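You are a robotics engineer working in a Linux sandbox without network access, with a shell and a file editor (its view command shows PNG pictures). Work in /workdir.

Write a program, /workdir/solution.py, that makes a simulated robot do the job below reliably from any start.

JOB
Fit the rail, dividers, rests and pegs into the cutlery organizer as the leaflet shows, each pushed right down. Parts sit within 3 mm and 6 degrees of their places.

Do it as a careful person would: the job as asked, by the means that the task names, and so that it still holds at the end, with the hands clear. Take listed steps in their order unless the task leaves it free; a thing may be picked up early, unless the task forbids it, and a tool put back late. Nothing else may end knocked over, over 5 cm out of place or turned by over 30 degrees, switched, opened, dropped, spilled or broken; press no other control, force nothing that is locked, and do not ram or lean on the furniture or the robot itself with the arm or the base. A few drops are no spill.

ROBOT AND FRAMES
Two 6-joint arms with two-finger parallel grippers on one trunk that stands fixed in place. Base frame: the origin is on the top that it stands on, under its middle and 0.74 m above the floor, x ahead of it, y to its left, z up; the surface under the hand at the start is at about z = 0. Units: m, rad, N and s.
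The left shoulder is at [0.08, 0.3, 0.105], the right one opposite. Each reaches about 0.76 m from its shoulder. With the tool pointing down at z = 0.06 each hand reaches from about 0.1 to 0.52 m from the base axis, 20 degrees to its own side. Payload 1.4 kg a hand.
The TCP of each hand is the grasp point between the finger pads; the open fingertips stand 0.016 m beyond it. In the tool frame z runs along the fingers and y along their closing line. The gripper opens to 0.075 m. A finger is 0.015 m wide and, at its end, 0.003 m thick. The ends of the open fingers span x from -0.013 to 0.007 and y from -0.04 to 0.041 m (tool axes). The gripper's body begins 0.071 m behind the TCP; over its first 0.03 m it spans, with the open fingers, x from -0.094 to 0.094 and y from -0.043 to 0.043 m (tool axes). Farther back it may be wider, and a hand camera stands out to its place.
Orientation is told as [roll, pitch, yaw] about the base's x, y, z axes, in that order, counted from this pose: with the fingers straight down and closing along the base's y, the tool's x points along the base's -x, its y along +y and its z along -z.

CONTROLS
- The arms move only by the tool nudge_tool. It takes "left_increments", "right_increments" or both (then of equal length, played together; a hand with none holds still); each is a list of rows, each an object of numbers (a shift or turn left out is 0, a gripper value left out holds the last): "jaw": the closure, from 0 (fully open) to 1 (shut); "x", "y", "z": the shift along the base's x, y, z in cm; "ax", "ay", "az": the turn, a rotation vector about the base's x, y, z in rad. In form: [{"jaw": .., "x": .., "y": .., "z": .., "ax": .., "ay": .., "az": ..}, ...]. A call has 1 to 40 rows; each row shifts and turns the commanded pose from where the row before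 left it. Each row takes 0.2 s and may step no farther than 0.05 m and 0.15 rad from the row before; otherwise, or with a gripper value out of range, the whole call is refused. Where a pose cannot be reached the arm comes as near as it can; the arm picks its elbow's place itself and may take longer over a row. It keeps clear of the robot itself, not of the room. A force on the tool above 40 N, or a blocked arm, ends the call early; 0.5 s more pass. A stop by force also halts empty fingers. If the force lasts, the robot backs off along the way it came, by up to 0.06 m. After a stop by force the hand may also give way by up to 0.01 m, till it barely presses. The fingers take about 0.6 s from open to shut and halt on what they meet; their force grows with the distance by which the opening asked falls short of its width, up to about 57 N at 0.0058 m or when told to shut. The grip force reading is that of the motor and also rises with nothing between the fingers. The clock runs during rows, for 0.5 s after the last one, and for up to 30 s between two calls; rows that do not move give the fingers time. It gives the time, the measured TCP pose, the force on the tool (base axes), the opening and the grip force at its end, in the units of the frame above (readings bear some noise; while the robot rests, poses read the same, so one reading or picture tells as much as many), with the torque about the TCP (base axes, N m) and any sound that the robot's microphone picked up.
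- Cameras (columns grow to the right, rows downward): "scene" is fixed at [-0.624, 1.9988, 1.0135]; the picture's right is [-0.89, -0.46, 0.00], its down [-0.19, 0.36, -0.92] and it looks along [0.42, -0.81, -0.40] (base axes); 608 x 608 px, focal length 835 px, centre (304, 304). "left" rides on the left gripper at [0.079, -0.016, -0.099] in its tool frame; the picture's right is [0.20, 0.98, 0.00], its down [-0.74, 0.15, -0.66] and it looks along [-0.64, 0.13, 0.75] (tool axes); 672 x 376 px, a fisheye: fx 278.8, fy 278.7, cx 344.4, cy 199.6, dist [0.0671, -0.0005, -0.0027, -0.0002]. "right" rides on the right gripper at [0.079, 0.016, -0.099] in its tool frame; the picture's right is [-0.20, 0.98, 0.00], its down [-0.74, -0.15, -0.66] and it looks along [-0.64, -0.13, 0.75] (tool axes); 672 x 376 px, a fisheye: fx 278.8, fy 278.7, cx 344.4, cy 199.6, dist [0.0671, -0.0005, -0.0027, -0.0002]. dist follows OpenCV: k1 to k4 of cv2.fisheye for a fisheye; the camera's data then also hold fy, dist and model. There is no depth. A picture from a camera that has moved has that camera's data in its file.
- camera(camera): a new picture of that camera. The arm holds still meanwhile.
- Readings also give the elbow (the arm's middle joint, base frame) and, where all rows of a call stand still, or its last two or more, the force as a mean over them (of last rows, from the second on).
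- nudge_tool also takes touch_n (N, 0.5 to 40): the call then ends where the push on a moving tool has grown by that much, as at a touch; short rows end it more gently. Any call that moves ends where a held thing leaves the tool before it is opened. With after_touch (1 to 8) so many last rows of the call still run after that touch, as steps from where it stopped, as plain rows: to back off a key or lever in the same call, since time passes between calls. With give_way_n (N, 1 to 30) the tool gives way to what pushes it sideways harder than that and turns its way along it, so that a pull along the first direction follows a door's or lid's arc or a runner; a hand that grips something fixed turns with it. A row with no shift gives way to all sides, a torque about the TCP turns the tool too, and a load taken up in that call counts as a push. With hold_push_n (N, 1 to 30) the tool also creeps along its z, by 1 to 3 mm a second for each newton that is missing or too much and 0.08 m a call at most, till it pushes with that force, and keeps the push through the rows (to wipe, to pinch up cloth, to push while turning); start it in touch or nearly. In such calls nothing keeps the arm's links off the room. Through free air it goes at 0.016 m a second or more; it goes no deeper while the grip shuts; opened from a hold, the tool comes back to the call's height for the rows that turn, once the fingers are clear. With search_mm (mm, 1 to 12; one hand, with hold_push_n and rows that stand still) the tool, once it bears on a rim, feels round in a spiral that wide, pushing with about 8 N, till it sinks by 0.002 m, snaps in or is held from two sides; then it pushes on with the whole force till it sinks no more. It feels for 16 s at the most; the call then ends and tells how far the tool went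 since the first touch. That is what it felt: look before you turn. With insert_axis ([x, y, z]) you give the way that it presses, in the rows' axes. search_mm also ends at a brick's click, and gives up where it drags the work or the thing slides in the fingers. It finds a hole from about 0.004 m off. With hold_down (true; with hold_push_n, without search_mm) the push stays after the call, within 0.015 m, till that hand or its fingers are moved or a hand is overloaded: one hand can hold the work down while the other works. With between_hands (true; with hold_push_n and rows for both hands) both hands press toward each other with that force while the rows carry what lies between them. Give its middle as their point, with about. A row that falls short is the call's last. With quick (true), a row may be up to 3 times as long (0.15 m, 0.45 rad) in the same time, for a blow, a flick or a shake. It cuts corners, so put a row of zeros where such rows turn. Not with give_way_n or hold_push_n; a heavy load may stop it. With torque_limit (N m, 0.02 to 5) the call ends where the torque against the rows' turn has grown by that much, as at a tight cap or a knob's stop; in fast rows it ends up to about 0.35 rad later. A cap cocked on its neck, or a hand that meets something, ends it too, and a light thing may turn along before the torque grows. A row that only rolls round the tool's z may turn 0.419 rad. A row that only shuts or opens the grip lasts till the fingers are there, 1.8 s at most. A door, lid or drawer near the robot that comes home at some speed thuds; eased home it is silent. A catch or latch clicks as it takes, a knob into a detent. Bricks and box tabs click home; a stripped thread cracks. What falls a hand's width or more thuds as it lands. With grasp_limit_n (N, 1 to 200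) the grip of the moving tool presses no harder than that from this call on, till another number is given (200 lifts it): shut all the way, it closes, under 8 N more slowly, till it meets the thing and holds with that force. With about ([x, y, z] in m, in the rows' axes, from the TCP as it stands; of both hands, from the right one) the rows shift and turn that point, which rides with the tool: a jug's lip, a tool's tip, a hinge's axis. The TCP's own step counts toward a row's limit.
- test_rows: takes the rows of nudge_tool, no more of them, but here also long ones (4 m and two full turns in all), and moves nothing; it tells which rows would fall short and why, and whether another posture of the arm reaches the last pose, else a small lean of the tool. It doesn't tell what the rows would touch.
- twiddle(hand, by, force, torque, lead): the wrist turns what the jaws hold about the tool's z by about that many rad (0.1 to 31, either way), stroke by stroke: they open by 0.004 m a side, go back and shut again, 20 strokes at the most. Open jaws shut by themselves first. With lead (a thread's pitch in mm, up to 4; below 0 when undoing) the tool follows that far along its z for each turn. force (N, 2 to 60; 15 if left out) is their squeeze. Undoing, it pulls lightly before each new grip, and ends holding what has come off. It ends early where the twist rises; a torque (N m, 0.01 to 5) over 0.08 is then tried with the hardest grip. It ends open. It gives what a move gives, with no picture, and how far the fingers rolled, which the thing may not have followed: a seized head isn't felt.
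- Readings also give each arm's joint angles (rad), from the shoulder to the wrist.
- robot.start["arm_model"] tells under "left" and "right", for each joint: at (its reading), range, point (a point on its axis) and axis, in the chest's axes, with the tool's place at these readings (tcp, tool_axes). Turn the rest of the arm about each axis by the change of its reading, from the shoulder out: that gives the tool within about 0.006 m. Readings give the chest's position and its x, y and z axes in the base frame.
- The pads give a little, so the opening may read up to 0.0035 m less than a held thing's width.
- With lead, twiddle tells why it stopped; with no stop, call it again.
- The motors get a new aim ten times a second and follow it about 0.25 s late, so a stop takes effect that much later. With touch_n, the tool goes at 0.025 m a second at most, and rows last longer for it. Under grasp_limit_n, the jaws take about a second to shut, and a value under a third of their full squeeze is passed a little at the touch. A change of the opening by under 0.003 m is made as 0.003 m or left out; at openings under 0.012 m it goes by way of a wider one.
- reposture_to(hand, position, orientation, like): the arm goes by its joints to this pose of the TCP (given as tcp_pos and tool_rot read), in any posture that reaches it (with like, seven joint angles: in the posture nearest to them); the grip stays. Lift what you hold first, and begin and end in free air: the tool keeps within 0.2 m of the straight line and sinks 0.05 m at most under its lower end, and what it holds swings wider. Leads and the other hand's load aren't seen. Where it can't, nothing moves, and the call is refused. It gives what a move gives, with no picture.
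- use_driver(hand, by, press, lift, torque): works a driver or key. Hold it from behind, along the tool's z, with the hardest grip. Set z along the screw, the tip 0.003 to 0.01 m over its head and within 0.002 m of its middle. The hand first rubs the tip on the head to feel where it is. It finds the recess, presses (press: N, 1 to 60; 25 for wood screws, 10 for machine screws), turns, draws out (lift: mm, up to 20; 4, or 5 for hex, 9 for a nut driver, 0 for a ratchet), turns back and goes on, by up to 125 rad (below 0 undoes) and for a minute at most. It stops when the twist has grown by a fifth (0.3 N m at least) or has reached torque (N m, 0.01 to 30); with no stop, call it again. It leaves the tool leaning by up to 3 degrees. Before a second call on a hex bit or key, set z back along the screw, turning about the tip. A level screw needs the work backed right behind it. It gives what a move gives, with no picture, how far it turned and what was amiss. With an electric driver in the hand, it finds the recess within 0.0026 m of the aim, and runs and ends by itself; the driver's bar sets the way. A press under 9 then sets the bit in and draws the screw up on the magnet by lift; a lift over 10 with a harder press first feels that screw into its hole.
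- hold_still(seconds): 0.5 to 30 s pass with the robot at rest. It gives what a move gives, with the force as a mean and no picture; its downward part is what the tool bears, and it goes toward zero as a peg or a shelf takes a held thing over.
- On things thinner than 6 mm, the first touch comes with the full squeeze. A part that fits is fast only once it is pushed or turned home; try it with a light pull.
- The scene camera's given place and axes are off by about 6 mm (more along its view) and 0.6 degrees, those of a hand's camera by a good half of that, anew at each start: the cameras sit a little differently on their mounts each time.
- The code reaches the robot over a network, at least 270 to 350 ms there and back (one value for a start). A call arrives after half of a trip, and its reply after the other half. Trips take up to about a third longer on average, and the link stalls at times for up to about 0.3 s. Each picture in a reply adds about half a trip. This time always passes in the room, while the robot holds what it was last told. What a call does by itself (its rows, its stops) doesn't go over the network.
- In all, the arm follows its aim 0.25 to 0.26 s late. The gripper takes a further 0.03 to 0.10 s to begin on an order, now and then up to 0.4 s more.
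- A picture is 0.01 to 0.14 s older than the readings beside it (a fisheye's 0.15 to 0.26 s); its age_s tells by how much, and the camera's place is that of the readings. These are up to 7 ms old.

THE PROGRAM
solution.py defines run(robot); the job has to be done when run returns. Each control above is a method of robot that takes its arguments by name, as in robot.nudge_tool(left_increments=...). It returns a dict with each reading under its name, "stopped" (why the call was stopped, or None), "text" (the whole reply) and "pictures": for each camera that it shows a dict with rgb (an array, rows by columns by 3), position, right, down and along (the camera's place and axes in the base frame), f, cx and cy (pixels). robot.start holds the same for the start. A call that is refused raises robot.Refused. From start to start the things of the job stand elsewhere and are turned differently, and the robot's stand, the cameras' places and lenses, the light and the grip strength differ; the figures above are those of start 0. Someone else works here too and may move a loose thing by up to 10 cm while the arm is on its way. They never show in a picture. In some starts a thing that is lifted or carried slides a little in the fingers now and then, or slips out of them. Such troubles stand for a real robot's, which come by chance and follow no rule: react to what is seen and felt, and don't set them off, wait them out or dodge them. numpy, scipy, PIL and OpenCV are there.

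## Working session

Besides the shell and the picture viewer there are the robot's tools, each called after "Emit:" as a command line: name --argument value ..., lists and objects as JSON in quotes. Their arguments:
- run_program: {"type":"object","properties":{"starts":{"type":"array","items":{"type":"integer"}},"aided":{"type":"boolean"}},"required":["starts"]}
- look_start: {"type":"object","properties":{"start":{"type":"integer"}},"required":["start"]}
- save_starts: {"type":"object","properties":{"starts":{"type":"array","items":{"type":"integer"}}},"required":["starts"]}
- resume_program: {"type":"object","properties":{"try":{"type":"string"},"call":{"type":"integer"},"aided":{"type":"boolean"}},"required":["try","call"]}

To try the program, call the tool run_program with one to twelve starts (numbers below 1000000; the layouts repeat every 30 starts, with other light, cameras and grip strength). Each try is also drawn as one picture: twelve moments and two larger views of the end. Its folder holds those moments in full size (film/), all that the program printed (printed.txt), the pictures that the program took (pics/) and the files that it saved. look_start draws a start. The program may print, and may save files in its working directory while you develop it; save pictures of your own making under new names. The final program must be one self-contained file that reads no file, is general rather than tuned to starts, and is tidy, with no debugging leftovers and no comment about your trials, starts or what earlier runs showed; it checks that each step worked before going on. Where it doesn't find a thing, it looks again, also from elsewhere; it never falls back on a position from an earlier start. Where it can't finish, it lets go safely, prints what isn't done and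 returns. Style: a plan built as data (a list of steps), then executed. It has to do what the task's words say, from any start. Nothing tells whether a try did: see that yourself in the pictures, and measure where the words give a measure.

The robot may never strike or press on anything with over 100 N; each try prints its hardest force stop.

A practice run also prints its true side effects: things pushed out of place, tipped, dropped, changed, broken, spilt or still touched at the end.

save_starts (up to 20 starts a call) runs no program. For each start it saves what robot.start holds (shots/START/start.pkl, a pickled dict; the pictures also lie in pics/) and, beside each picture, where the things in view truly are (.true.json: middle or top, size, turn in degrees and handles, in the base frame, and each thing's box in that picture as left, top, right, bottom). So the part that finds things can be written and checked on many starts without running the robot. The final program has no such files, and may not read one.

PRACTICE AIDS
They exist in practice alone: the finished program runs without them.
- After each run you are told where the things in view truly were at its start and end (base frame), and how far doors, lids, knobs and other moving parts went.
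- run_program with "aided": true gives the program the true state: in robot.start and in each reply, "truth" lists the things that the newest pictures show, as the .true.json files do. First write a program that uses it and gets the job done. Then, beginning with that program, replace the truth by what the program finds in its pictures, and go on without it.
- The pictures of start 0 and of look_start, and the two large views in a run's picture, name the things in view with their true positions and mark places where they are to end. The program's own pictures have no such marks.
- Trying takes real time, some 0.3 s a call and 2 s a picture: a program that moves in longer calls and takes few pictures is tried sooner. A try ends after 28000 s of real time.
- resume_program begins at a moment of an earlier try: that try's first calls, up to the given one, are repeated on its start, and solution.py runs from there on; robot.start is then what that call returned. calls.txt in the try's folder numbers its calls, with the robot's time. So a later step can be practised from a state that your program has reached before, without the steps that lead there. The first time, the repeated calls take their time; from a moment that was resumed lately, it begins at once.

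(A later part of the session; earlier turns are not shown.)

```bash
cd /workdir; cat src/g_bench.py
```

```text
# ---------------------------------------------------------------- looking

CELL = 0.005
TABLE = np.stack(np.meshgrid(np.arange(-0.1, 0.7, CELL), np.arange(-0.95, 0.95, CELL), [0.0]), -1)[:, :, 0]
TABLE_REACH = 0.6
NARROW = 14 * MM
LOOK_LOW, LOOK_HIGH = np.array([-0.9, -0.9, -1.0, -1.2, -1.0, -1.9]), np.array([0.9, 1.1, 1.0, -0.1, 1.0, 1.9])
GRAIN = spread(0.03, 0.1)
SNUG = spread(0.2, 0.2)
NUDGED = spread((0, 0, 1.5), (5, 5, 0))
PLAY_IN_SEAT = {RAIL: spread((0.3, 0.02, 0.1), (0.8, 0.4, 0.05)), LONG_DIVIDER: spread((0.3, 0.02, 0.15), (0.5, 0.4, 0.05)),
                SHORT_DIVIDER: spread((0.3, 0.05, 0.5), (0.5, 0.4, 0.05)), REST: spread((0.1, 0.1, 2), (0.6, 0.6, 0.05)),
                PEG: spread(0.1, (0.6, 0.6, 0.05))}

# What the kit's two stands hold at first: (name, shape, x, y, z in mm).
STOCK = {
    RACK: [("rail", RAIL, 55, RACK_SLOTS[3], 6)] + [("long divider", LONG_DIVIDER, 0, y, 6) for y in RACK_SLOTS[:3]],
    BOARD: [("short divider", SHORT_DIVIDER, 88, y, 6) for y in (-35, 35)]
    + [("peg", PEG, x, y, BOARD_TOP) for x, y in PEG_HOLES],
}

TOPS = {TRAY: RIM * MM, RACK: 50 * MM, BOARD: BOARD_TOP * MM}
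EDGE_WEIGHT = 4

# The ways in which a loose part can come to rest on the table.
ATTITUDES = {
    REST: [shift(z=PIN * MM), shift(z=BOARD_TOP * MM), shift(z=8.9 * MM) @ turn(x=90 * DEG),
           shift(z=10.3 * MM) @ turn(y=26.8 * DEG)],
    PEG: [shift(z=8.9 * MM) @ turn(x=90 * DEG)],
    **dict.fromkeys((RAIL, LONG_DIVIDER, SHORT_DIVIDER), [shift()]),
}


class View(Picture):
    """A picture by a hand's camera; it holds good till that hand moves."""

    def __init__(self, hand, data):
        super().__init__(data)
        self.hand = hand
        self.cover_gripper(hand.camera.own, hand.opening)

    def pixels(self, points):
        return self.project(carry(inverse(self.hand.camera.frame), points))

    def point_at(self, pixel, height):
        camera = self.hand.camera.frame
        ray = camera[:3, :3] @ self.rays(pixel)
        return camera[:3, 3] + ray * (height - camera[2, 3]) / min(ray[2], -0.05)

    def silhouette(self, shape, frame):
        mask = np.zeros_like(self.blind)
        for box in shape.solids:
            corners = carry(inverse(self.hand.camera.frame) @ frame, list(itertools.product(*box)))
            if corners[:, 2].min() > 0.005:
                cv2.fillConvexPoly(mask, cv2.convexHull(np.rint(self.project(corners)).astype(np.int32)), 1)
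        return mask

    def table_map(self, height):
        """The table from above, in three channels: whether wood stands this high, and the doubled angle of edges there."""
        wood = np.where(self.rgb[..., 0] > 1.25 * self.rgb[..., 2] + 3, 1, -1).astype(np.float32) * (self.blind == 0)
        low, high = (self.pixels(TABLE + (0, 0, z)).astype(np.float32) for z in (2 * MM, height))
        stands = np.minimum(*(cv2.remap(wood, pixels, None, cv2.INTER_LINEAR) for pixels in (low, high)))
        fine = cv2.resize(high, None, fx=4, fy=4)
        shade = cv2.GaussianBlur(cv2.remap(self.levels[:self.size[1]], fine, None, cv2.INTER_LINEAR), (0, 0), 1)
        slope = (cv2.Sobel(shade, -1, 1, 0) + 1j * cv2.Sobel(shade, -1, 0, 1)) * cv2.remap(abs(wood), fine, None, cv2.INTER_NEAREST)
        edges = slope ** 2 / (abs(slope) ** 2 + 0.25 ** 2)
        channels = [cv2.GaussianBlur(cv2.resize(part, stands.shape[::-1], interpolation=cv2.INTER_AREA), (0, 0), 0.8)
                    for part in (edges.real, edges.imag)]
        return cv2.merge([stands, *channels]) * (np.linalg.norm(TABLE - self.hand.camera.frame[:3, 3], axis=2) < 0.75)[..., None]

    def walnut_mask(self):
        red, green, blue = cv2.split(cv2.GaussianBlur(self.rgb, (0, 0), 1) + 4)
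        mask = ((red * blue > 1.0 * green ** 2) & (red > 1.15 * green) & (self.blind == 0)).astype(np.uint8)
        return cv2.morphologyEx(mask, cv2.MORPH_OPEN, np.ones((3, 3), np.uint8))


class Bench:
    """The things on the table: finds them, and keeps track of them from picture to picture."""

    def __init__(self, robot):
        self.robot, self.belief, self.things = robot, Belief(), []
        self.hands = [Hand(robot, self.belief, name) for name in HANDS]
        self.room = Room(self.hands, self.things)
        self.random = np.random.default_rng(0)
        self.uncalibrated, self.leads, self.middle = list(self.hands), [], 0.0
        self.tray, self.rack, self.board = (self.add(*kind) for kind in (("organizer", TRAY), ("rack", RACK), ("board", BOARD)))
        for stand in (self.rack, self.board):
            for name, shape, *place in STOCK[stand.shape]:
                self.add(name, shape, stand, pose(np.array(place) * MM))
        for hand in self.hands:
            self.picture(hand, robot.start)

    def add(self, name, shape, parent=None, local=shift(z=-1)):
        """A new thing; till it's found, it is kept out of the way under the table."""
        self.things.append(Thing(self.belief, name, shape, parent, local, SNUG))
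        return self.things[-1]

    def picture(self, hand, reply=None):
        data = (reply or self.robot.camera(camera=hand.name))["pictures"][hand.name]
        if hand in self.uncalibrated and hand.opening > FULL_OPENING - 1 * MM:
            guess, jacobian = self.belief.relation(hand.camera, hand.tool)
            doubt = self.belief.doubt(jacobian) + GRAIN
            fit = fit_model(Picture(data), [(FINGERTIPS, np.eye(4))], guess, doubt, UP)
            if fit.support > 0.7:
                self.belief.absorb(jacobian, doubt, twist(fit.frame @ inverse(guess)), fit.information)
                self.uncalibrated.remove(hand)
        hand.view = View(hand, data)
        return hand.view

    def model(self, thing):
        return [(thing.shape, np.eye(4))] + [(part.shape, part.own) for part in self.things if part.parent is thing]

    def fit(self, view, thing, upset=0):
        """Fit the thing and what it holds, allowing for an upset of this covariance."""
        back = inverse(view.hand.camera.frame)
        guess, jacobian = self.belief.relation(view.hand.camera, thing)
        doubt = self.belief.doubt(jacobian) + adjoint(guess) @ (GRAIN + upset) @ adjoint(guess).T
        others = [(other.shape, other.frame) for other in self.things if thing not in (other, other.parent)]
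        screens = [(shape, back @ frame) for shape, frame in others + self.room.robot]
        fit = fit_model(view, self.model(thing), guess, doubt, back[:3, 2], screens)
        fit.upset, fit.news = upset, (jacobian, doubt, twist(fit.frame @ inverse(guess)), fit.information)
        return fit

    def accept(self, thing, fit, least):
        if fit.support < least or fit.count < 25 or fit.cost > 40:
            return False
        thing.blur(fit.upset)
        self.belief.absorb(*fit.news)
        return True

    def see(self, view, thing, *upsets, least=0.45):
        """Correct the thing's pose by the picture; an upset is believed only if it fits clearly better."""
        best = self.fit(view, thing)
        for upset in upsets:
            if best.support < 0.8 or best.cost > 12:
                wider = self.fit(view, thing, upset)
                if wider.merit > best.merit + 0.05 and wider.count > 50:
                    best = wider
        return self.accept(thing, best, least)

    def see_ground(self, view, fixture, strict=True):
        """Take the camera's bearings from this fixture, or from any in view if there is none."""
        if fixture is None:
            for other in (self.tray, self.rack, self.board):
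                fit = self.fit(view, other)
                if fit.count > 200:
                    self.accept(other, fit, 0.6)
        elif not self.see(view, fixture, NUDGED):
            view.hand.tool.blur(30 * WANDER)
            if not self.see(view, fixture, 4 * NUDGED) and strict:
                raise Lost(fixture)

    def choose(self, view, thing, suppose, guesses, least):
        """Let `suppose` put the thing at each of the guesses in turn, and keep the best if it fits."""
        def trial(guess):
            suppose(guess)
            return self.fit(view, thing)

        before = thing.parent, thing.own
        if guesses and self.accept(thing, trial(max(guesses, key=lambda guess: trial(guess).merit)), least):
            return True
        thing.put(*before, SNUG)
        return False

    def recognise(self, view, thing, guesses, least):
        """Try the thing at each of these rough poses on the table, which were taken from this picture."""
        def suppose(frame):
            thing.put(None, frame, spread((0.1, 0.1, 30), (100, 100, 0.2), level(frame)))
            guess, jacobian = self.belief.relation(view.hand.camera, thing)
            middle = carry(guess, (thing.shape.low + thing.shape.high) / 2)
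            across = unit(np.cross(middle, (0, 1, 0)))
            sight = pose(middle, np.stack([across, np.cross(unit(middle), across), unit(middle)], 1))
            size = norm(thing.shape.high - thing.shape.low) / MM
            blob = spread(2 + 300 / size, (2 + size / 70, 2 + size / 70, 100), sight)
            self.belief.absorb(jacobian, self.belief.doubt(jacobian) + GRAIN, np.zeros(6), inverse(blob))

        return self.choose(view, thing, suppose, guesses, least)

    def see_load(self, view):
        """Measure how a held part lies in the fingers, between which it may have slid or swivelled."""
        part = view.hand.load

        def slip(degrees, millimetres):
            return spread((0, degrees, 0), (millimetres, 0, millimetres), inverse(part.own))

        def suppose(local):
            part.put(view.hand.tool, local, SNUG)
            part.blur(slip(7, 5))

        if self.see(view, part, slip(2, 1.5), slip(8, 6), least=0.4):
            return True
        return part.shape in PINNED and self.choose(view, part, suppose, [turn(y=k * 12 * DEG) @ part.own for k in range(-6, 7)], 0.5)

    def sights(self, view, cameras, points, distance, solids=()):
        """How well each camera pose shows each point, from 0 to 1."""
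        local = carry(inverse(cameras), points)
        lengths = np.linalg.norm(local, axis=-1)
        steep = np.clip(((cameras[:, None, 2, 3] - points[:, 2]) / lengths - 0.35) / 0.4, 0, 1)
        result = view.open_at(view.project(local)) * steep * np.exp(-3 * np.log(lengths / distance) ** 2)
        result *= np.clip(2.5 * local[..., 2] / lengths - 1, 0, 1)
        for (row, camera), (shape, frame) in itertools.product(zip(result, cameras), solids):
            row *= ~shape.hides(carry(inverse(frame), points), carry(inverse(frame), camera[:3, 3]))
        return result

    def screens(self, skip=()):
        return self.room.robot + [(thing.shape, thing.frame) for thing in self.things
                                  if thing.parent not in [hand.tool for hand in self.hands] and thing not in skip]

    def look(self, points, distance, weights=None, skip=()):
        """Take a picture from where a camera best shows the points from about this distance."""
        weights = np.full(len(points), 1 / len(points)) if weights is None else weights / weights.sum()
        options = []
        for hand in self.hands:
            joints = self.random.uniform(LOOK_LOW, LOOK_HIGH, (12000, 6))
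            joints[:, 0] += math.atan2(*(weights @ points - hand.foot)[1::-1])
            cameras = hand.true_pose(joints) @ hand.camera.own
            toward = weights @ points - cameras[:, :3, 3]
            promise = (unit(toward) * cameras[:, :3, 2]).sum(1) - unit(toward)[:, 2]
            promise -= abs(np.log(np.linalg.norm(toward, axis=1) / distance)) + 9 * (hand.slack(joints) < 0.06)
            joints, cameras = (both[np.argsort(-promise)[:400]] for both in (joints, cameras))
            toll = 0.03 * np.linalg.norm(joints - hand.aim, axis=1) + 0.15 * (hand.load is not None)
            toll += 9 * (self.room.gap(hand, joints, hand.opening, hand.load_balls(), [hand.load]) < 0.02)
            best = np.argsort(toll - self.sights(hand.view, cameras, points, distance) @ weights)[:12]
            worth = self.sights(hand.view, cameras[best], points, distance, self.screens(skip)) @ weights - toll[best]
            options += [(value, hand, joints[k]) for value, k in zip(worth, best) if value > -1]
        for _, hand, joints in sorted(options, key=lambda option: -option[0])[:4]:
            with contextlib.suppress(Trouble):
                self.room.travel(hand, joints, None if hand.load or hand in self.uncalibrated else NARROW)
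                return self.picture(hand)
        raise Trouble("no camera can be brought to look")

    def look_at(self, thing, frame, distance):
        return self.look(carry(frame, thing.shape.corners), distance, skip=self.things)

    def footprint(self, view, fixture):
        """Where on the table the fixture's outline and top edges best match the picture, as (score, pose)."""
        model = self.model(fixture)
        corners = [carry(local, shape.corners)[:, :2] / CELL for shape, local in model]
        half = round(np.linalg.norm(np.vstack(corners), axis=1).max()) + 4
        inside = np.zeros((2 * half + 1,) * 2, np.uint8)
        for outline in corners:
            cv2.fillConvexPoly(inside, cv2.convexHull(np.rint(outline + half).astype(np.int32)), 1)
        ring = cv2.dilate(inside, np.ones((7, 7), np.uint8)) - inside
        places = np.vstack([carry(local, shape.edges[:, :3]) for shape, local in model])
        ways = np.vstack([shape.edges[:, 3:6] @ local[:3, :3].T for shape, local in model])
        top = abs(places[:, 2] - TOPS[fixture.shape]) < 0.7 * MM
        edges = np.zeros(inside.shape, complex)
        np.add.at(edges, tuple(np.rint(places[top, 1::-1] / CELL + half).astype(int).T), -(ways[top, 0] + 1j * ways[top, 1]) ** 2)
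        area, edges = inside / inside.sum() - ring / ring.sum(), EDGE_WEIGHT * edges / top.sum()
        table = np.pad(view.table_map(TOPS[fixture.shape]), ((half, half), (half, half), (0, 0)))
        found = []
        for angle in range(0, 360, 3):
            turned = edges * np.exp(2j * angle * DEG)
            template = cv2.warpAffine(np.dstack([area, turned.real, turned.imag]).astype(np.float32),
                                      cv2.getRotationMatrix2D((half, half), -angle, 1), inside.shape)
            _, score, _, (column, row) = cv2.minMaxLoc(cv2.matchTemplate(table, template, cv2.TM_CCORR))
            found.append((score, flat(*TABLE[row, column, :2], angle * DEG)))
        return max(found, key=lambda match: match[0])

    def scan(self, fixtures):
        """Look along the table and give the likeliest rough pose of each fixture."""
        matches = [[] for _ in fixtures]
        for y in (0.5, 0.17, -0.17, -0.5):
            view = self.look(np.array([(0.3 + a, y + b, 0) for a in (-0.15, 0, 0.15) for b in (-0.2, 0, 0.2)]), 0.42, skip=self.things)
            for fixture, found in zip(fixtures, matches):
                found.append(self.footprint(view, fixture))
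        return [max(found, key=lambda match: match[0])[1] for found in matches]

    def find_fixture(self, fixture, hint):
        for attempt in range(6):
            if attempt in (2, 4):
                hint, = self.scan([fixture])
            view = self.look_at(fixture, hint, 0.36)
            _, hint = self.footprint(view, fixture)
            if self.recognise(view, fixture, [hint, hint @ turn(z=math.pi)], 0.55):
                return
        raise Trouble(f"the {fixture.name} can't be found")

    def blobs(self, view, part):
        """Patches of walnut that no known thing explains, as (mask, middle on the table)."""
        mask = view.walnut_mask()
        for thing in self.things:
            if thing is not part and thing.shape.tone == "walnut":
                mask &= 1 - cv2.dilate(view.silhouette(thing.shape, thing.frame), np.ones((7, 7), np.uint8))
        count, labels, stats, middles = cv2.connectedComponentsWithStats(mask)
        found = []
        for k in range(1, count):
            point = view.point_at(middles[k], 0.02)
            area = stats[k, cv2.CC_STAT_AREA] * (norm(point - view.hand.camera.frame[:3, 3]) / view.focal[0] / MM) ** 2
            on_table = -0.09 < point[0] < 0.52 and abs(point[1] - self.middle) < TABLE_REACH + 0.05
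            if 250 < area < 4000 and stats[k, cv2.CC_STAT_AREA] > 60 and on_table:
                found.append(((labels == k).astype(np.uint8), point))
        return found

    def likely_poses(self, view, shape, mask):
        """The few resting poses of the shape whose silhouettes best cover the mask."""
        centre, pixel = (shape.low + shape.high) / 2, np.argwhere(mask).mean(0)[::-1]
        scored = []
        for attitude, angle in itertools.product(ATTITUDES[shape], range(0, 360, 12)):
            frame = turn(z=angle * DEG) @ attitude
            frame = pose(view.point_at(pixel, carry(frame, centre)[2]) - carry(frame, centre)) @ frame
            silhouette = view.silhouette(shape, frame) & (view.blind == 0)
            if angle < 180 or attitude[2, 2] < 0.99:
                scored.append(((silhouette & mask).sum() / (silhouette | mask).sum(), frame))
        return [frame for _, frame in sorted(scored, key=lambda pair: -pair[0])[:8]]

    def find_part(self, part, near):
        """Search the table for a loose part, from this point outward."""
        part.put(None, shift(z=-1), SNUG)
        unseen = TABLE[::8, ::8].reshape(-1, 3) + (0, 0, 0.025)
        unseen = unseen[(unseen[:, 0] < 0.5) & (abs(unseen[:, 1] - self.middle) < TABLE_REACH)]
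        unseen = unseen[self.room.ball_gaps(np.pad(unseen, ((0, 0), (0, 1))), self.room.solids()) > 0.005]
        weights = np.exp(-np.linalg.norm(unseen - near, axis=1) / 0.08)
        for _ in range(14):
            while self.leads:
                point = self.leads.pop(int(np.argmin([norm(lead - near) for lead in self.leads])))
                if self.examine(part, point):
                    return
            some = np.argsort(-weights)[:100]
            view = self.look(unseen[some], 0.28, weights[some])
            self.see(view, self.board, NUDGED)
            weights *= 1 - 0.995 * np.minimum(2.5 * self.sights(view, view.hand.camera.frame[None], unseen, 0.28, self.screens())[0], 1)
            self.leads = [point for _, point in self.blobs(view, part)]
        raise Trouble(f"a {part.name} can't be found")

    def examine(self, part, point):
        """Take a close look at a patch of walnut, and tell whether it is this part."""
        for _ in range(2):
            view = self.look(point + 0.02 * np.array([(1, 1, 0), (1, -1, 0), (-1, 1, 0), (-1, -1, 0), (0, 0, 0.8)]), 0.19)
            close = [mask for mask, middle in self.blobs(view, part) if norm(middle - point) < 0.04]
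            if not close:
                return False
            if self.recognise(view, part, [frame for mask in close for frame in self.likely_poses(view, part.shape, mask)], 0.5):
                return True
        return False

    def find(self, thing, places):
        """Look for a thing that isn't where it was thought to be; a part may have stayed at one of these places."""
        if thing.shape in TOPS:
            return self.find_fixture(thing, thing.frame)
        near = thing.frame[:3, 3]
        for place in places:
            if place.fixture and norm(place.frame[:2, 3] - near[:2]) < 0.03:
                thing.put(place.fixture, place.local, PLAY_IN_SEAT[thing.shape])
                view = self.look_at(thing, thing.frame, 0.2)
                self.see_ground(view, place.fixture)
                if self.see(view, thing, spread((0, 0, 2), (4, 0.5, 0)), least=0.55):
                    return
        self.find_part(thing, near)

    def survey(self):
        """Find the organizer, the two stands and the loose rests."""
        for hand in self.hands:
            hand.play([np.append(hand.aim[0], hand.home[1:]), hand.home], pace=0.8)
        fixtures = [self.tray, self.rack, self.board]
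        for fixture, hint in zip(fixtures, self.scan(fixtures)):
            self.find_fixture(fixture, hint)
        self.middle = (self.rack.frame[1, 3] + self.board.frame[1, 3]) / 2
        front = max(carry(fixture.frame, fixture.shape.corners)[:, 0].max() for fixture in fixtures) + 0.015
        self.room.fences = [(SURROUNDINGS, shift(y=self.middle)),
                            (LEAFLET, shift(front, self.tray.frame[1, 3]) @ turn(y=LEAFLET_LEAN))]
        for _ in REST_HOLES:
            self.find_part(self.add("rest", REST), carry(self.board.frame, (-0.12, 0, 0)))
```

```bash
cd /workdir; cat src/h_plan.py
```

```text
# ---------------------------------------------------------------- grips and places

PLAY = 7 * MM
CLEAR = 40 * MM
LEG_COST = 6.0

Grip = collections.namedtuple("Grip", "tool width cost")

# One carry of a part. `places` are its seat, its origin and the stopovers, `to_go` the cost left from each.
Leg = collections.namedtuple("Leg", "cost part hand grip places to_go")
SEAT, ORIGIN = 0, 1


def tool_at(x, z, yaw, tilt):
    """A tool pose in a part's frame: the TCP at x, z (mm), the wrist tilted toward the camera's side."""
    return flat(x * MM, 0, yaw, z * MM) @ turn(y=-tilt) @ DOWN


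def tilt_cost(tilt):
    return ((tilt - 0.2) / 0.4) ** 2


def plate_grips(length, notches):
    """Grips on a plate's faces; the camera should have an end or a notch in view, to tell if the plate slides."""
    def cost(x, ahead):
        marked = any(15 < (mark - x) * ahead < 70 for mark in (-length / 2, *notches, length / 2))
        return (x / 80) ** 2 + 5 * (not marked)

    reach = length / 2 - 22
    return [Grip(tool_at(x, 35, yaw, tilt), 6 * MM, cost(x, -math.cos(yaw)) + tilt_cost(tilt))
            for x in np.linspace(-reach, reach, 1 + 2 * max(2, round(reach / 14)))
            if all(abs(x - notch) > 16 for notch in notches)
            for yaw in (0, math.pi) for tilt in (-0.3, -0.1, 0.05, 0.2, 0.35, 0.5, 0.62)]


def end_grip(z, tilt):
    """A grip on a rest's two ends, from above or from its side; one halfway between stands a lying rest up."""
    return Grip(shift(0, -10 * MM * np.clip(tilt / 0.7, -1, 1)) @ tool_at(0, z, math.pi / 2, tilt), 45.6 * MM, 2)


TILTS = np.arange(-27, 28) * 0.075
GRIPS = {
    RAIL: plate_grips(368, SLOTS),
    LONG_DIVIDER: plate_grips(248, ()),
    SHORT_DIVIDER: plate_grips(73, ()),
    PEG: [Grip(tool_at(0, 52, 0, tilt), 17.8 * MM, min(tilt_cost(tilt), 4)) for tilt in TILTS],
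    REST: [Grip(tool_at(x, z, 0, tilt), 17.8 * MM, tilt_cost(tilt) + (x / 12) ** 2 + (z - 23) / 8)
           for x in (-12, -6, 0, 6, 12) for z in (23, 27) for tilt in np.arange(-4, 8) * 0.1]
    + [end_grip(z, tilt) for z in (12, 18, 24) for tilt in TILTS],
}


class Place:
    """A pose for a part of this shape, in a fixture or on the table.

    `gates` are the heights above it at which the part must pass a narrow spot on its way down,
    and `rise` is the height at which it is free.
    """

    def __init__(self, shape, fixture, local):
        self.shape, self.fixture, self.local = shape, fixture, local
        in_tray, pinned = fixture is not None and fixture.shape is TRAY, shape in PINNED
        self.rise = (RIM - FLOOR + 6 + PIN * pinned) * MM if in_tray else CLEAR
        if fixture is None:
            self.gates = []
        elif pinned:
            self.gates = [44 * MM, PIN * MM] if in_tray and shape is REST else [PIN * MM]
        elif in_tray:
            self.gates = [44 * MM] if shape is RAIL else [44 * MM, 22 * MM]
        else:
            self.gates = [15 * MM]

    @property
    def frame(self):
        return self.local if self.fixture is None else self.fixture.frame @ self.local


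class Planner:
    """Chooses the hand and the grip for a part, and stopovers where no single grip will do.

    It shuns tool poses like those in `failures`, at which something has gone wrong.
    """

    def __init__(self, bench):
        self.bench, self.room = bench, bench.room
        self.failures = {hand: [] for hand in bench.hands}

    def efforts(self, hand, part, places, grips):
        """How hard each grip is at each place and each of the part's turns; infinite where it can't be done."""
        tools = np.array([place.frame for place in places])[:, None, None] @ part.shape.turns @ np.array([[grip.tool] for grip in grips])
        widths, rises = np.array([grip.width for grip in grips]), np.array([place.rise for place in places])
        result = np.full(tools.shape[:3], np.inf)
        index = np.argwhere((tools[..., 2, 2] < -0.4) & (abs(tools[..., 2, 1]) < 0.2))
        for chunk in np.array_split(index, 1 + len(index) // 300):
            low = tools[tuple(chunk.T)]
            joints = hand.solve(np.array([low, low + np.multiply.outer(rises[chunk[:, 0]], shift(z=1) - shift())]))
            slack = hand.slack(joints).min(0)
            good = slack > 0.025
            if good.any():
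                gap = self.room.gap(hand, joints[0, good], widths[chunk[good, 1]] + 2 * PLAY, skip=[part])
                cost = (0.1 / slack[good]) ** 2 + (7 * MM / (abs(gap) + 2 * MM)) ** 2 + (low[good, 2, 1] / 0.1) ** 2
                for failed in self.failures[hand]:
                    cost += LEG_COST * np.exp(-(((low[good] - failed) * (2, 2, 2, 50)) ** 2).sum((1, 2)))
                result[tuple(chunk[good].T)] = np.where(gap > 0.8 * MM, cost, np.inf)
        return result

    def table(self, part, places, wanted):
        """Efforts at the best turn, by place, hand and grip; grips that aren't wanted are left infinite."""
        grips = GRIPS[part.shape]
        result = np.full((len(places), *wanted.shape), np.inf)
        for k, hand in enumerate(self.room.hands):
            if wanted[k].any() and places:
                result[:, k, wanted[k]] = self.efforts(hand, part, places, list(itertools.compress(grips, wanted[k]))).min(2)
        return result + [grip.cost / 2 for grip in grips]

    def free(self, part, places):
        """Those of the places at which the part would be clear of all else."""
        def is_free(place):
            balls = np.hstack([carry(place.frame, part.shape.balls[:, :3]), part.shape.balls[:, 3:]])
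            gap = self.room.ball_gaps(balls, self.room.solids([part, place.fixture])).min()
            return gap > (8 if place.fixture else 18) * MM and (abs(balls[:, 1] - self.bench.middle) < TABLE_REACH).all()

        return list(filter(is_free, places))

    def table_spots(self, part, attitude):
        spots = itertools.product((0.11, 0.16, 0.23, 0.3, 0.37), np.arange(-0.56, 0.57, 0.07), np.arange(0, 360, 45) * DEG)
        return self.free(part, [Place(part.shape, None, flat(x, self.bench.middle + y, yaw) @ attitude) for x, y, yaw in spots])

    def stopovers(self, part):
        """Free holes for a part with a pin; free spots on the table for one that can stay as it lies or stands."""
        places, shape = [], part.shape
        if shape in PINNED:
            yaws = np.arange(0, 180, 22.5 if shape is REST else 180) * DEG
            places += self.free(part, [Place(shape, self.bench.board, flat(x, y, yaw, z)) for x, y, _, z in BOARD.holes for yaw in yaws])
        if shape not in PINNED or part.frame[2, 2] < 0.5:
            places += self.table_spots(part, min(ATTITUDES[shape], key=lambda attitude: norm(attitude[2, :3] - part.frame[2, :3])))
        return places

    def last_resorts(self, part):
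        """Spots at which a held part can be laid on the table, however it lies in the fingers."""
        attitude = tool_at(0, 0, 0, 0.2) @ part.own
        lowest = (carry(attitude, part.shape.balls[:, :3])[:, 2] - part.shape.balls[:, 3]).min()
        return self.table_spots(part, shift(z=max(-lowest, 20 * MM)) @ attitude)

    @staticmethod
    def tolls(part, places):
        return np.array([2 * norm(place.frame[:2, 3] - part.frame[:2, 3]) + (place.fixture is None) for place in places])

    def first_leg(self, part, seat, stages):
        """The first leg of the cheapest way to the seat with up to so many legs; its cost is infinite if there is none."""
        grips, places = GRIPS[part.shape], [seat, Place(part.shape, part.parent, part.own)]
        wanted = np.ones((len(self.room.hands), len(grips)), bool)
        efforts = self.table(part, places, wanted)
        if stages > 1:
            places += self.stopovers(part)
            wanted = wanted if stages > 2 else np.isfinite(efforts).any(0)
            efforts = np.concatenate([efforts, self.table(part, places[2:], wanted)])
        to_go = np.where(np.arange(len(places)) == SEAT, 0, np.inf)
        for _ in range(stages):
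            costs = efforts + (efforts + to_go[:, None, None]).min(0) + LEG_COST
            to_go = np.minimum(to_go, costs.min((1, 2)) + self.tolls(part, places))
        side, number = np.unravel_index(costs[ORIGIN].argmin(), costs[ORIGIN].shape)
        hand, grip = self.room.hands[side], grips[number]
        best_turn = part.shape.turns[self.efforts(hand, part, [places[ORIGIN]], [grip]).argmin()]
        return Leg(to_go[ORIGIN], part, hand, grip._replace(tool=best_turn @ grip.tool), places, to_go)

    def plan(self, parts, seat):
        """The first leg for whichever of these parts is easiest to bring to the seat."""
        for stages in (1, 2, 3):
            best = min((self.first_leg(part, seat, stages) for part in parts), key=lambda leg: leg.cost)
            if best.cost < (stages + 1) * LEG_COST + 3 * stages - 1:
                break
        if not np.isfinite(best.cost):
            raise Trouble(f"no grip brings a {parts[0].name} to its place")
        return best

    def destination(self, leg):
        """Where to take the part as it now lies in the hand: the number of the leg's place, and the place."""
        part, grip = leg.part, leg.grip._replace(tool=inverse(leg.part.own))
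        costs = self.efforts(leg.hand, part, leg.places, [grip])[:, 0] + leg.to_go[:, None]
        places = leg.places
        for spares, toll in ((self.stopovers, 3), (self.last_resorts, 5)):
            if costs.min() > leg.cost + toll * LEG_COST and (spare := spares(part)):
                extra = self.efforts(leg.hand, part, spare, [grip])[:, 0] + self.tolls(part, spare)[:, None]
                places, costs = places + spare, np.vstack([costs, extra + leg.cost + (toll - 0.5) * LEG_COST])
        if not np.isfinite(costs.min()):
            raise Trouble(f"the {part.name} can't be set down as it is held")
        number, best_turn = np.unravel_index(costs.argmin(), costs.shape)
        return number, Place(part.shape, places[number].fixture, places[number].local @ part.shape.turns[best_turn])
```

```bash
cd /workdir; cat src/i_job.py; cat dev/trace.py
```

```text
# ---------------------------------------------------------------- the job

Step = collections.namedtuple("Step", "name shape x y yaw")

# The leaflet's steps: what goes where in the organizer (mm, degrees).
PLAN = ([Step("cross rail", RAIL, 0, RAIL_Y, 0)]
        + [Step(f"long divider {k}", LONG_DIVIDER, x, 0, 90) for k, x in enumerate(SLOTS[:3], 1)]
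        + [Step(f"short divider {k}", SHORT_DIVIDER, x, RAIL_Y + 25.5, 90) for k, x in enumerate(SLOTS[3:], 1)]
        + [Step(f"rest {k}", REST, x, y, 0) for k, (x, y) in enumerate(REST_HOLES, 1)]
        + [Step(f"peg {k}", PEG, *GRID[hole], 0)
           for k, hole in enumerate(((0, 1), (0, 2), (1, 0), (1, 3), (2, 0), (2, 3)), 1)])

MOVES_PER_STEP = 30
RESISTANCE = 7.0
MOST_JAMS = 16


def ends_of(shape):
    """The two ends of a part's lower edge; for a round part, the middle of its foot twice."""
    reach = shape.high[0] * (len(shape.turns) < 3)
    return np.array([(-reach, 0, 0), (reach, 0, 0)])


def misfit(part, frame):
    """The offsets of the part's ends from where they'd be at this pose, along the base's axes."""
    return carry(part.frame, ends_of(part.shape)) - carry(frame, ends_of(part.shape))


class Job:
    """Carries out the plan, part by part.

    `leg` is the carry under way, `venture` the hand and tool pose last tried, `lost` what has to be looked for.
    """

    def __init__(self, robot):
        self.bench = Bench(robot)
        self.room, self.planner = self.bench.room, Planner(self.bench)
        self.fitted, self.lost, self.leg, self.venture = {}, [], None, None

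    # Small moves near the work.

    @staticmethod
    def stages(hand, start, end):
        """Heights from start to end, one to a row; a loaded hand goes slowly, so as to keep to its line."""
        return np.linspace(start, end, 2 + int(abs(end - start) / ((2 if hand.load else 4) * MM)))[1:]

    def glide(self, hand, goal):
        """Move straight up or down to a pose, after the short way sideways."""
        hand.creep([shift(z=z) @ goal for z in self.stages(hand, hand.tool.frame[2, 3] - goal[2, 3], 0)])

    def settle(self, hand, goal, tolerance):
        """Glide to a pose and correct by the readings, till the load or the tool is this near or meets something."""
        points = carry(hand.load.own, ends_of(hand.load.shape)) if hand.load else np.zeros((1, 3))
        for _ in range(4):
            self.glide(hand, goal)
            if norm(hand.force) > RESISTANCE or (hand.load and self.room.gap_now(hand) < 1 * MM):
                return
            hand.trim_aim()
            offsets = (carry(hand.tool.frame, points) - carry(goal, points)) * (1, 1, 0.5)
            if np.linalg.norm(offsets, axis=1).max() < tolerance:
                return

    def rise(self, hand, height):
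        """Move the aim straight to this height over the tool, or as far as the arm can."""
        aim = hand.true_pose(hand.aim)
        heights = self.stages(hand, 0, hand.tool.frame[2, 3] + height - aim[2, 3])
        path = hand.solve(np.array([shift(z=z) for z in heights]) @ aim)
        hand.play(list(itertools.takewhile(lambda joints: hand.slack(joints) > 0, path)), pace=0.3, pause=1)

    def arrive(self, hand, goal, heights, jaw=None):
        """Travel to the greatest of these heights above a tool pose that the arm reaches with ease."""
        self.venture = hand, goal
        options = hand.solve(np.array([shift(z=height) for height in heights]) @ goal)
        self.room.travel(hand, options[np.flatnonzero(hand.slack(options) > 0.04).max(initial=0)], jaw)

    # Picking up.

    def hover(self, leg):
        """Bring the open fingers over the part, by sight, and give the tool's pose for the grip."""
        part, hand, bench = leg.part, leg.hand, self.bench
        self.arrive(hand, part.frame @ leg.grip.tool, leg.places[ORIGIN].rise + np.arange(4) * 4 * MM, leg.grip.width + 2 * PLAY)
        for _ in range(4):
            view = bench.picture(hand)
            bench.see_ground(view, part.parent)
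            loose = spread((0, 0, 4), (4, 4, 0), level(part.frame))
            if not bench.see(view, part, loose, least=0.3 if part.parent else 0.45):
                raise Lost(part)
            goal = part.frame @ leg.grip.tool
            if norm((goal - hand.tool.frame)[:2, 3]) < 6 * MM:
                return goal
            self.glide(hand, shift(z=leg.places[ORIGIN].rise) @ goal)
        raise Trouble(f"the hand doesn't come to rest over the {part.name}")

    def pick(self, leg):
        part, hand, grip, fixture = leg.part, leg.hand, leg.grip, leg.part.parent
        goal = self.hover(leg)
        self.settle(hand, goal, 1.2 * MM)
        if hand.tool.frame[2, 3] > goal[2, 3] + 5 * MM:
            raise Trouble(f"the fingers don't get round the {part.name}")
        hand.play(jaw=0)
        if not -4 * MM < hand.opening - grip.width < 2 * MM:
            hand.play(jaw=grip.width + 2 * PLAY)
            raise Lost(part)
        view = self.bench.picture(hand)
        if fixture:
            self.bench.see(view, fixture)
        offset = twist(inverse(hand.tool.frame) @ part.frame @ grip.tool) * (0, 1, 0, 1, 0, 1)
        doubt = spread((0.3, 0.5, 0.25), (0.7, 0.25, 0.7), grip.tool) * (1 if fixture else 4)
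        part.put(hand.tool, untwist(offset) @ inverse(grip.tool), doubt)
        hand.load, self.leg = part, leg
        self.see_load(view)
        self.rise(hand, leg.places[ORIGIN].rise)
        self.see_load(self.bench.picture(hand))
        slid = twist(part.own @ grip.tool)
        if norm(slid[3:]) > 10 * MM or norm(slid[:3]) > 15 * DEG:
            leg.to_go[:] += 2 * LEG_COST * (np.arange(len(leg.places)) != ORIGIN)

    def check_load(self, hand):
        """Make sure that the fingers still hold their part."""
        if hand.load and hand.opening < self.leg.grip.width - 4.5 * MM:
            part, hand.load, self.leg = hand.load, None, None
            part.put(None, part.frame, SNUG)
            raise Lost(part)

    def see_load(self, view):
        self.check_load(view.hand)
        return self.bench.see_load(view)

    # Setting down.

    def watch(self, hand, place):
        """Take a picture of the part over its place, and give its offsets from there."""
        view = self.bench.picture(hand)
        self.bench.see_ground(view, place.fixture)
        if not self.see_load(view) and place.fixture and place.shape in PINNED:
            raise Trouble(f"it can't be seen how the {hand.load.name} lies in the fingers")
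        return misfit(hand.load, place.frame)

    def aim(self, hand, place, height):
        """Bring the part to this height above its place, and line it up by sight."""
        for _ in range(5):
            offsets = self.watch(hand, place)
            aside, low = np.linalg.norm(offsets[:, :2], axis=1).max(), offsets[:, 2].min()
            if max(aside, 0.4 * abs(offsets[:, 2] - height).max()) < (2.5 if place.fixture else 6) * MM:
                return
            over = shift(z=max(height, low) if aside > 8 * MM else height) @ place.frame
            self.settle(hand, over @ inverse(hand.load.own), 1.5 * MM)

    def sink(self, hand, frame, heights):
        """Lower the part to each of these heights above a pose; tells whether it met nothing on the way."""
        for height in heights:
            if hand.force[2] > RESISTANCE:
                break
            self.glide(hand, shift(z=height) @ frame @ inverse(hand.load.own))
        return hand.force[2] < RESISTANCE

    def thread(self, hand, place, gate, jams):
        """Lower the part past a narrow spot and tell whether it went in; each jam widens the search for the way."""
        part, pinned = hand.load, place.shape in PINNED
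        aside = (0.85 if pinned else 0.4) * MM * math.sqrt(jams)
        frame = place.frame @ shift(aside * math.cos(2.4 * jams), aside * math.sin(2.4 * jams), 0)
        frame = shift(z=gate) @ frame
        self.settle(hand, shift(z=3 * MM) @ frame @ inverse(part.own), 0.8 * MM)
        beats = np.arange(16 + 2 * min(jams, 6))
        swell = (0.4 + 0.15 * min(jams, 6)) * MM * np.minimum(1, np.minimum(beats + 1, beats[::-1]) / 3)
        waves = swell[:, None] * np.sin(np.outer(beats, (1.1, 1.5, 0.7)) + self.bench.random.uniform(0, 2 * math.pi, 3))
        lever = max(part.shape.high[0], 0.1)
        hand.creep([shift(z=z) @ frame @ flat(x, y, sway / lever) @ inverse(part.own)
                    for (x, y, sway), z in zip(waves, np.linspace(2, -2.5, len(beats)) * MM)])
        if not self.sink(hand, frame, np.array([-4.5, -6.5] if pinned else [-5, -9]) * MM):
            return False
        return pinned or self.watch(hand, place)[:, 2].max() < gate - 4.5 * MM

    def insert(self, hand, place):
        """Thread the part through the place's gates and push it home."""
        gates, jams = list(place.gates), 0
        self.aim(hand, place, (gates or [4 * MM])[0] + 4 * MM)
        while gates:
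            if self.thread(hand, place, gates[0], jams):
                del gates[0]
            else:
                jams += 1
                if jams == MOST_JAMS:
                    raise Trouble(f"the {hand.load.name} won't go in")
                gates = gates if jams % 4 else list(place.gates)
                self.rise(hand, (gates[0] + 4 * MM if jams % 4 else place.rise) - misfit(hand.load, place.frame)[:, 2].min())
            if gates:
                self.aim(hand, place, gates[0] + 4 * MM)
        self.sink(hand, place.frame, np.arange(1, -14, -2) * MM)
        self.rise(hand, 1 * MM)
        if place.fixture and self.watch(hand, place)[:, 2].max() > (5.5 if place.shape in PINNED else 7) * MM:
            raise Trouble(f"the {hand.load.name} won't go right down")

    def release(self, hand, place):
        """Let go of the part, and check that it stays."""
        part, width = hand.load, self.leg.grip.width
        held = part.frame
        hand.play(jaw=width + 2 * PLAY)
        hand.load = self.leg = None
        if place.fixture:
            part.put(place.fixture, place.local, PLAY_IN_SEAT[part.shape])
        else:
            rest = flat(*held[:2, 3], yaw_of(held @ inverse(place.local))) @ shift(*-place.local[:2, 3]) @ place.local
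            part.put(None, rest, spread((0.2, 0.2, 1.5), (1.5, 1.5, 0.2), level(rest)))
        self.rise(hand, CLEAR)
        view = self.bench.picture(hand)
        self.bench.see_ground(view, place.fixture, strict=False)
        if not self.bench.see(view, part, least=0.35):
            raise Lost(part)

    def put(self, leg):
        """Take the held part to the best place that is left for it; tells whether that was its seat."""
        hand = leg.hand
        number, place = self.planner.destination(leg)
        self.arrive(hand, place.frame @ inverse(leg.part.own), place.rise + np.arange(7) * 4 * MM)
        self.insert(hand, place)
        self.release(hand, place)
        return number == SEAT and abs(yaw_of(inverse(place.local) @ leg.part.own)) < 4 * DEG

    # The steps.

    def back_off(self):
        """Lift the hands out of whatever they are close to."""
        for hand in self.bench.hands:
            for _ in range(3):
                if self.room.gap_now(hand) < 6 * MM:
                    self.rise(hand, CLEAR / 2)

    def seat(self, step):
        return Place(step.shape, self.bench.tray, flat(step.x * MM, step.y * MM, step.yaw * DEG, FLOOR * MM))

    def fit(self, step):
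        """Bring a part to the step's seat, dealing with whatever goes wrong on the way."""
        spare = [thing for thing in self.bench.things if thing.shape is step.shape and thing not in self.fitted.values()]
        leg = trouble = None
        for _ in range(MOVES_PER_STEP):
            try:
                for hand in self.bench.hands:
                    self.check_load(hand)
                if trouble:
                    self.back_off()
                trouble = None
                if self.lost:
                    self.bench.find(self.lost[-1], leg.places[:2] if leg else [])
                    self.lost.pop()
                elif not self.leg:
                    leg = self.planner.plan(spare, self.seat(step))
                    self.pick(leg)
                    spare = [leg.part]
                elif self.put(leg):
                    self.fitted[step] = leg.part
                    return
            except Trouble as error:
                trouble = error
                if self.venture:
                    self.planner.failures[self.venture[0]].append(self.venture[1])
                    self.venture = None
                if isinstance(error, Lost) and error.thing not in self.lost:
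                    self.lost.append(error.thing)
        raise trouble or Trouble("it takes too many moves")

    def do(self, plan):
        self.bench.survey()
        for step in plan:
            self.fit(step)
        for hand in self.bench.hands:
            self.room.travel(hand, hand.home)


def run(robot):
    Job(robot).do(PLAN)


# ---- development trace (not part of the final program)
import pickle, time, traceback
np.set_printoptions(precision=1,suppress=True,linewidth=200)
LOG=[]; MOVES=[]; STATE=dict(bench=None,calls=0,t=0,truth=None)
OUT=open('trace.txt','w')
def say(*a): print('[%d t%.0f p%d]'%(STATE['calls'],STATE['t'],len(LOG)-1),*a,flush=True,file=OUT)
class Spy:
    def __init__(s,r): s.r=r; s.start=r.start; s.Refused=r.Refused; STATE['truth']=r.start.get('truth')
    def __getattr__(s,n):
        f=getattr(s.r,n)
        def g(**k):
            STATE['calls']+=1; o=f(**k); STATE['t']=o.get('time',STATE['t']); STATE['truth']=o.get('truth',STATE['truth'])
            if o.get('stopped') or 'sound' in o.get('text','') or 'out of reach' in o.get('text',''): say('STOP/SOUND',o.get('stopped'),[l for l in o['text'].split('\n') if not l.startswith(('left_','right_','chest','time'))][:4])
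            return o
        return g
def snap(b,h): return dict(mount=h.camera.own,cam=h.camera.frame,things=[(t.name,t.frame) for t in b.things])
_picture=Bench.picture
def picture(s,h,reply=None):
    v=_picture(s,h,reply); STATE['bench']=s
    LOG.append(dict(hand=h.name,jpg=cv2.imencode('.png',v.rgb.astype(np.uint8))[1],data=dict(f=v.focal[0],fy=v.focal[1],cx=v.centre[0],cy=v.centre[1],dist=v.dist,position=v.given[:3,3],right=v.given[:3,0],down=v.given[:3,1],along=v.given[:3,2]),opening=h.opening,joints=h.joints,truth=STATE['truth'],fits=[],call=STATE['calls'],load=s.things.index(h.load) if h.load else None,**snap(s,h)))
    v.entry=LOG[-1]; return v
Bench.picture=picture
_fit=Bench.fit
def fit(s,v,t,upset=0):
    f=_fit(s,v,t,upset); f.view=v; f.guess=s.belief.relation(v.hand.camera,t)[0]
    v.entry['fits'].append(dict(thing=s.things.index(t),guess=f.guess,frame=f.frame,doubt=f.news[1],support=f.support,count=f.count,cost=f.cost,wide=np.ndim(upset)>0,parents=[s.things.index(u.parent) if u.parent in s.things else None for u in s.things],**snap(s,v.hand))); return f
Bench.fit=fit
_accept=Bench.accept
def accept(s,t,f,least):
    ok=_accept(s,t,f,least); d=twist(inverse(f.guess)@f.frame)
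    say('   fit %s %.2f n%d c%.0f'%(t.name,f.support,f.count,f.cost),np.r_[d[3:]*1000,np.degrees(d[:3])],'WIDE' if np.ndim(f.upset) else '','' if ok else 'REJECT')
    f.view.entry.update(snap(s,f.view.hand)); return ok
Bench.accept=accept
_play=Hand.play
def play(s,path=(),**k):
    before=s.joints
    try: _play(s,path,**k)
    finally: MOVES.append(dict(hand=s.name,before=before,path=np.array(path),aim=s.aim,joints=s.joints,force=s.force,opening=s.opening,call=STATE['calls'],load=s.load.name if s.load else None))
Hand.play=play
def traced(cls,name,fmt=lambda *a,**k:''):
    f=getattr(cls,name)
    def g(s,*a,**k):
        say(name,fmt(*a,**k))
        try: return f(s,*a,**k)
        except Trouble as e: say('TROUBLE in',name,e); raise
    setattr(cls,name,g)
traced(Bench,'find_fixture',lambda t,h:'%s %s'%(t.name,h[:2,3]*1000)); traced(Bench,'find_part',lambda t,n:'%s %s'%(t.name,n*1000)); traced(Bench,'examine',lambda t,n:n*1000)
_fp=Bench.footprint
def fp(s,v,t):
    r=_fp(s,v,t); say('   footprint %s %.2f'%(t.name,r[0]),r[1][:2,3]*1000,'%.0f'%(yaw_of(r[1])/DEG)); return r
Bench.footprint=fp
def off(h,place): return (misfit(h.load,place.frame)@place.frame[:3,:3]*1000).ravel()
traced(Job,'fit',lambda st:'=========== '+st.name)
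traced(Job,'pick',lambda l:'%s %s cost %.1f at %s tool %s tilt %.2f'%(l.part.name,l.hand.name,l.cost,l.part.frame[:3,3]*1000,l.grip.tool[:3,3]*1000,math.acos(-l.grip.tool[2,2])))
traced(Job,'insert',lambda h,p:'%s %s'%(p.fixture.name if p.fixture else None,p.frame[:3,3]*1000))
def after(cls,name,fmt):
    f=getattr(cls,name)
    def g(s,*a,**k):
        r=f(s,*a,**k); say(name,fmt(s,r,*a,**k)); return r
    setattr(cls,name,g)
after(Job,'watch',lambda s,r,h,p:'%s F%s w%.1f'%(off(h,p),h.force,h.opening*1000))
after(Job,'thread',lambda s,r,h,p,g,k:'gate %.0f jams %d read %s F%s %s'%(g*1000,k,off(h,p),h.force,'ok' if r else 'JAM'))
after(Job,'sink',lambda s,r,h,p,g:'read %s F%s trim %s'%((misfit(h.load,p)@p[:3,:3]*1000).ravel(),h.force,h.trim*1000))
after(Job,'pick',lambda s,r,l:'done, slid %s w%.1f'%(twist(l.part.own@l.grip.tool)*[57,57,57,1000,1000,1000],l.hand.opening*1000))
after(Planner,'destination',lambda s,r,l:'%d %s %s'%(r[0],r[1].fixture.name if r[1].fixture else None,r[1].frame[:3,3]*1000))
traced(Job,'put'); traced(Bench,'find',lambda t,p:t.name); traced(Job,'back_off'); traced(Planner,'plan')
_back=Job.back_off
def back(s):
    STATE['troubles']=STATE.get('troubles',0)+1
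    if STATE['troubles']>LIMIT: raise RuntimeError('development limit')
    _back(s)
Job.back_off=back; LIMIT=8
def dump():
    pickle.dump(LOG,open('log.pkl','wb')); pickle.dump(MOVES,open('moves.pkl','wb'))
    for t in STATE['bench'].things: say('END',t.name,(carry(t.frame,(t.shape.low+t.shape.high)/2)*1000),'yaw %.1f tilt %.1f'%(yaw_of(t.frame)/DEG,math.acos(min(1,t.frame[2,2]))/DEG))
    print('cpu %.0f'%time.process_time(),'pictures',len(LOG),'troubles',STATE.get('troubles',0),'jams',open('trace.txt').read().count('JAM'))
_run=run
NAMES={RAIL:'cross rail',LONG_DIVIDER:'long divider',SHORT_DIVIDER:'short divider',PEG:'dish peg',REST:'cutlery rest'}
def judge(robot):
    T=robot.camera(camera='scene').get('truth')
    if not T: return
    pickle.dump(T,open('end.pkl','wb'))
    t=[t for t in T if t['name']=='cutlery organizer'][0]; F=inverse(flat(*t['centre'][:2],t['yaw']*DEG)); bad=[]; worst=[0,0]
    for st in PLAN:
        C=[(norm(carry(F,u['centre'])[:2]*1000-(st.x,st.y)),u) for u in T if u['name']==NAMES[st.shape]]
        if not C: bad.append(st.name+'?'); continue
        d,u=min(C,key=lambda c:c[0]); a=0 if st.shape is PEG else abs((u['yaw']-t['yaw']-st.yaw+90)%180-90); z=u['centre'][2]*1000-{PEG:43,REST:25}.get(st.shape,37)
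        if d>3 or a>5 or abs(z)>1.5: bad.append('%s(%.0f,%.0f,%.0f)'%(st.name,d,a,z))
        else: worst=np.maximum(worst,(d,a))
    print('JUDGE','OK' if not bad else 'BAD '+' '.join(bad[:4])+' n%d'%len(bad),worst)
def run(robot):
    try:
        try: _run(Spy(robot))
        finally: judge(robot)
    except Exception as e: say(traceback.format_exc()); print('CRASH',repr(e))
    finally: dump()
```

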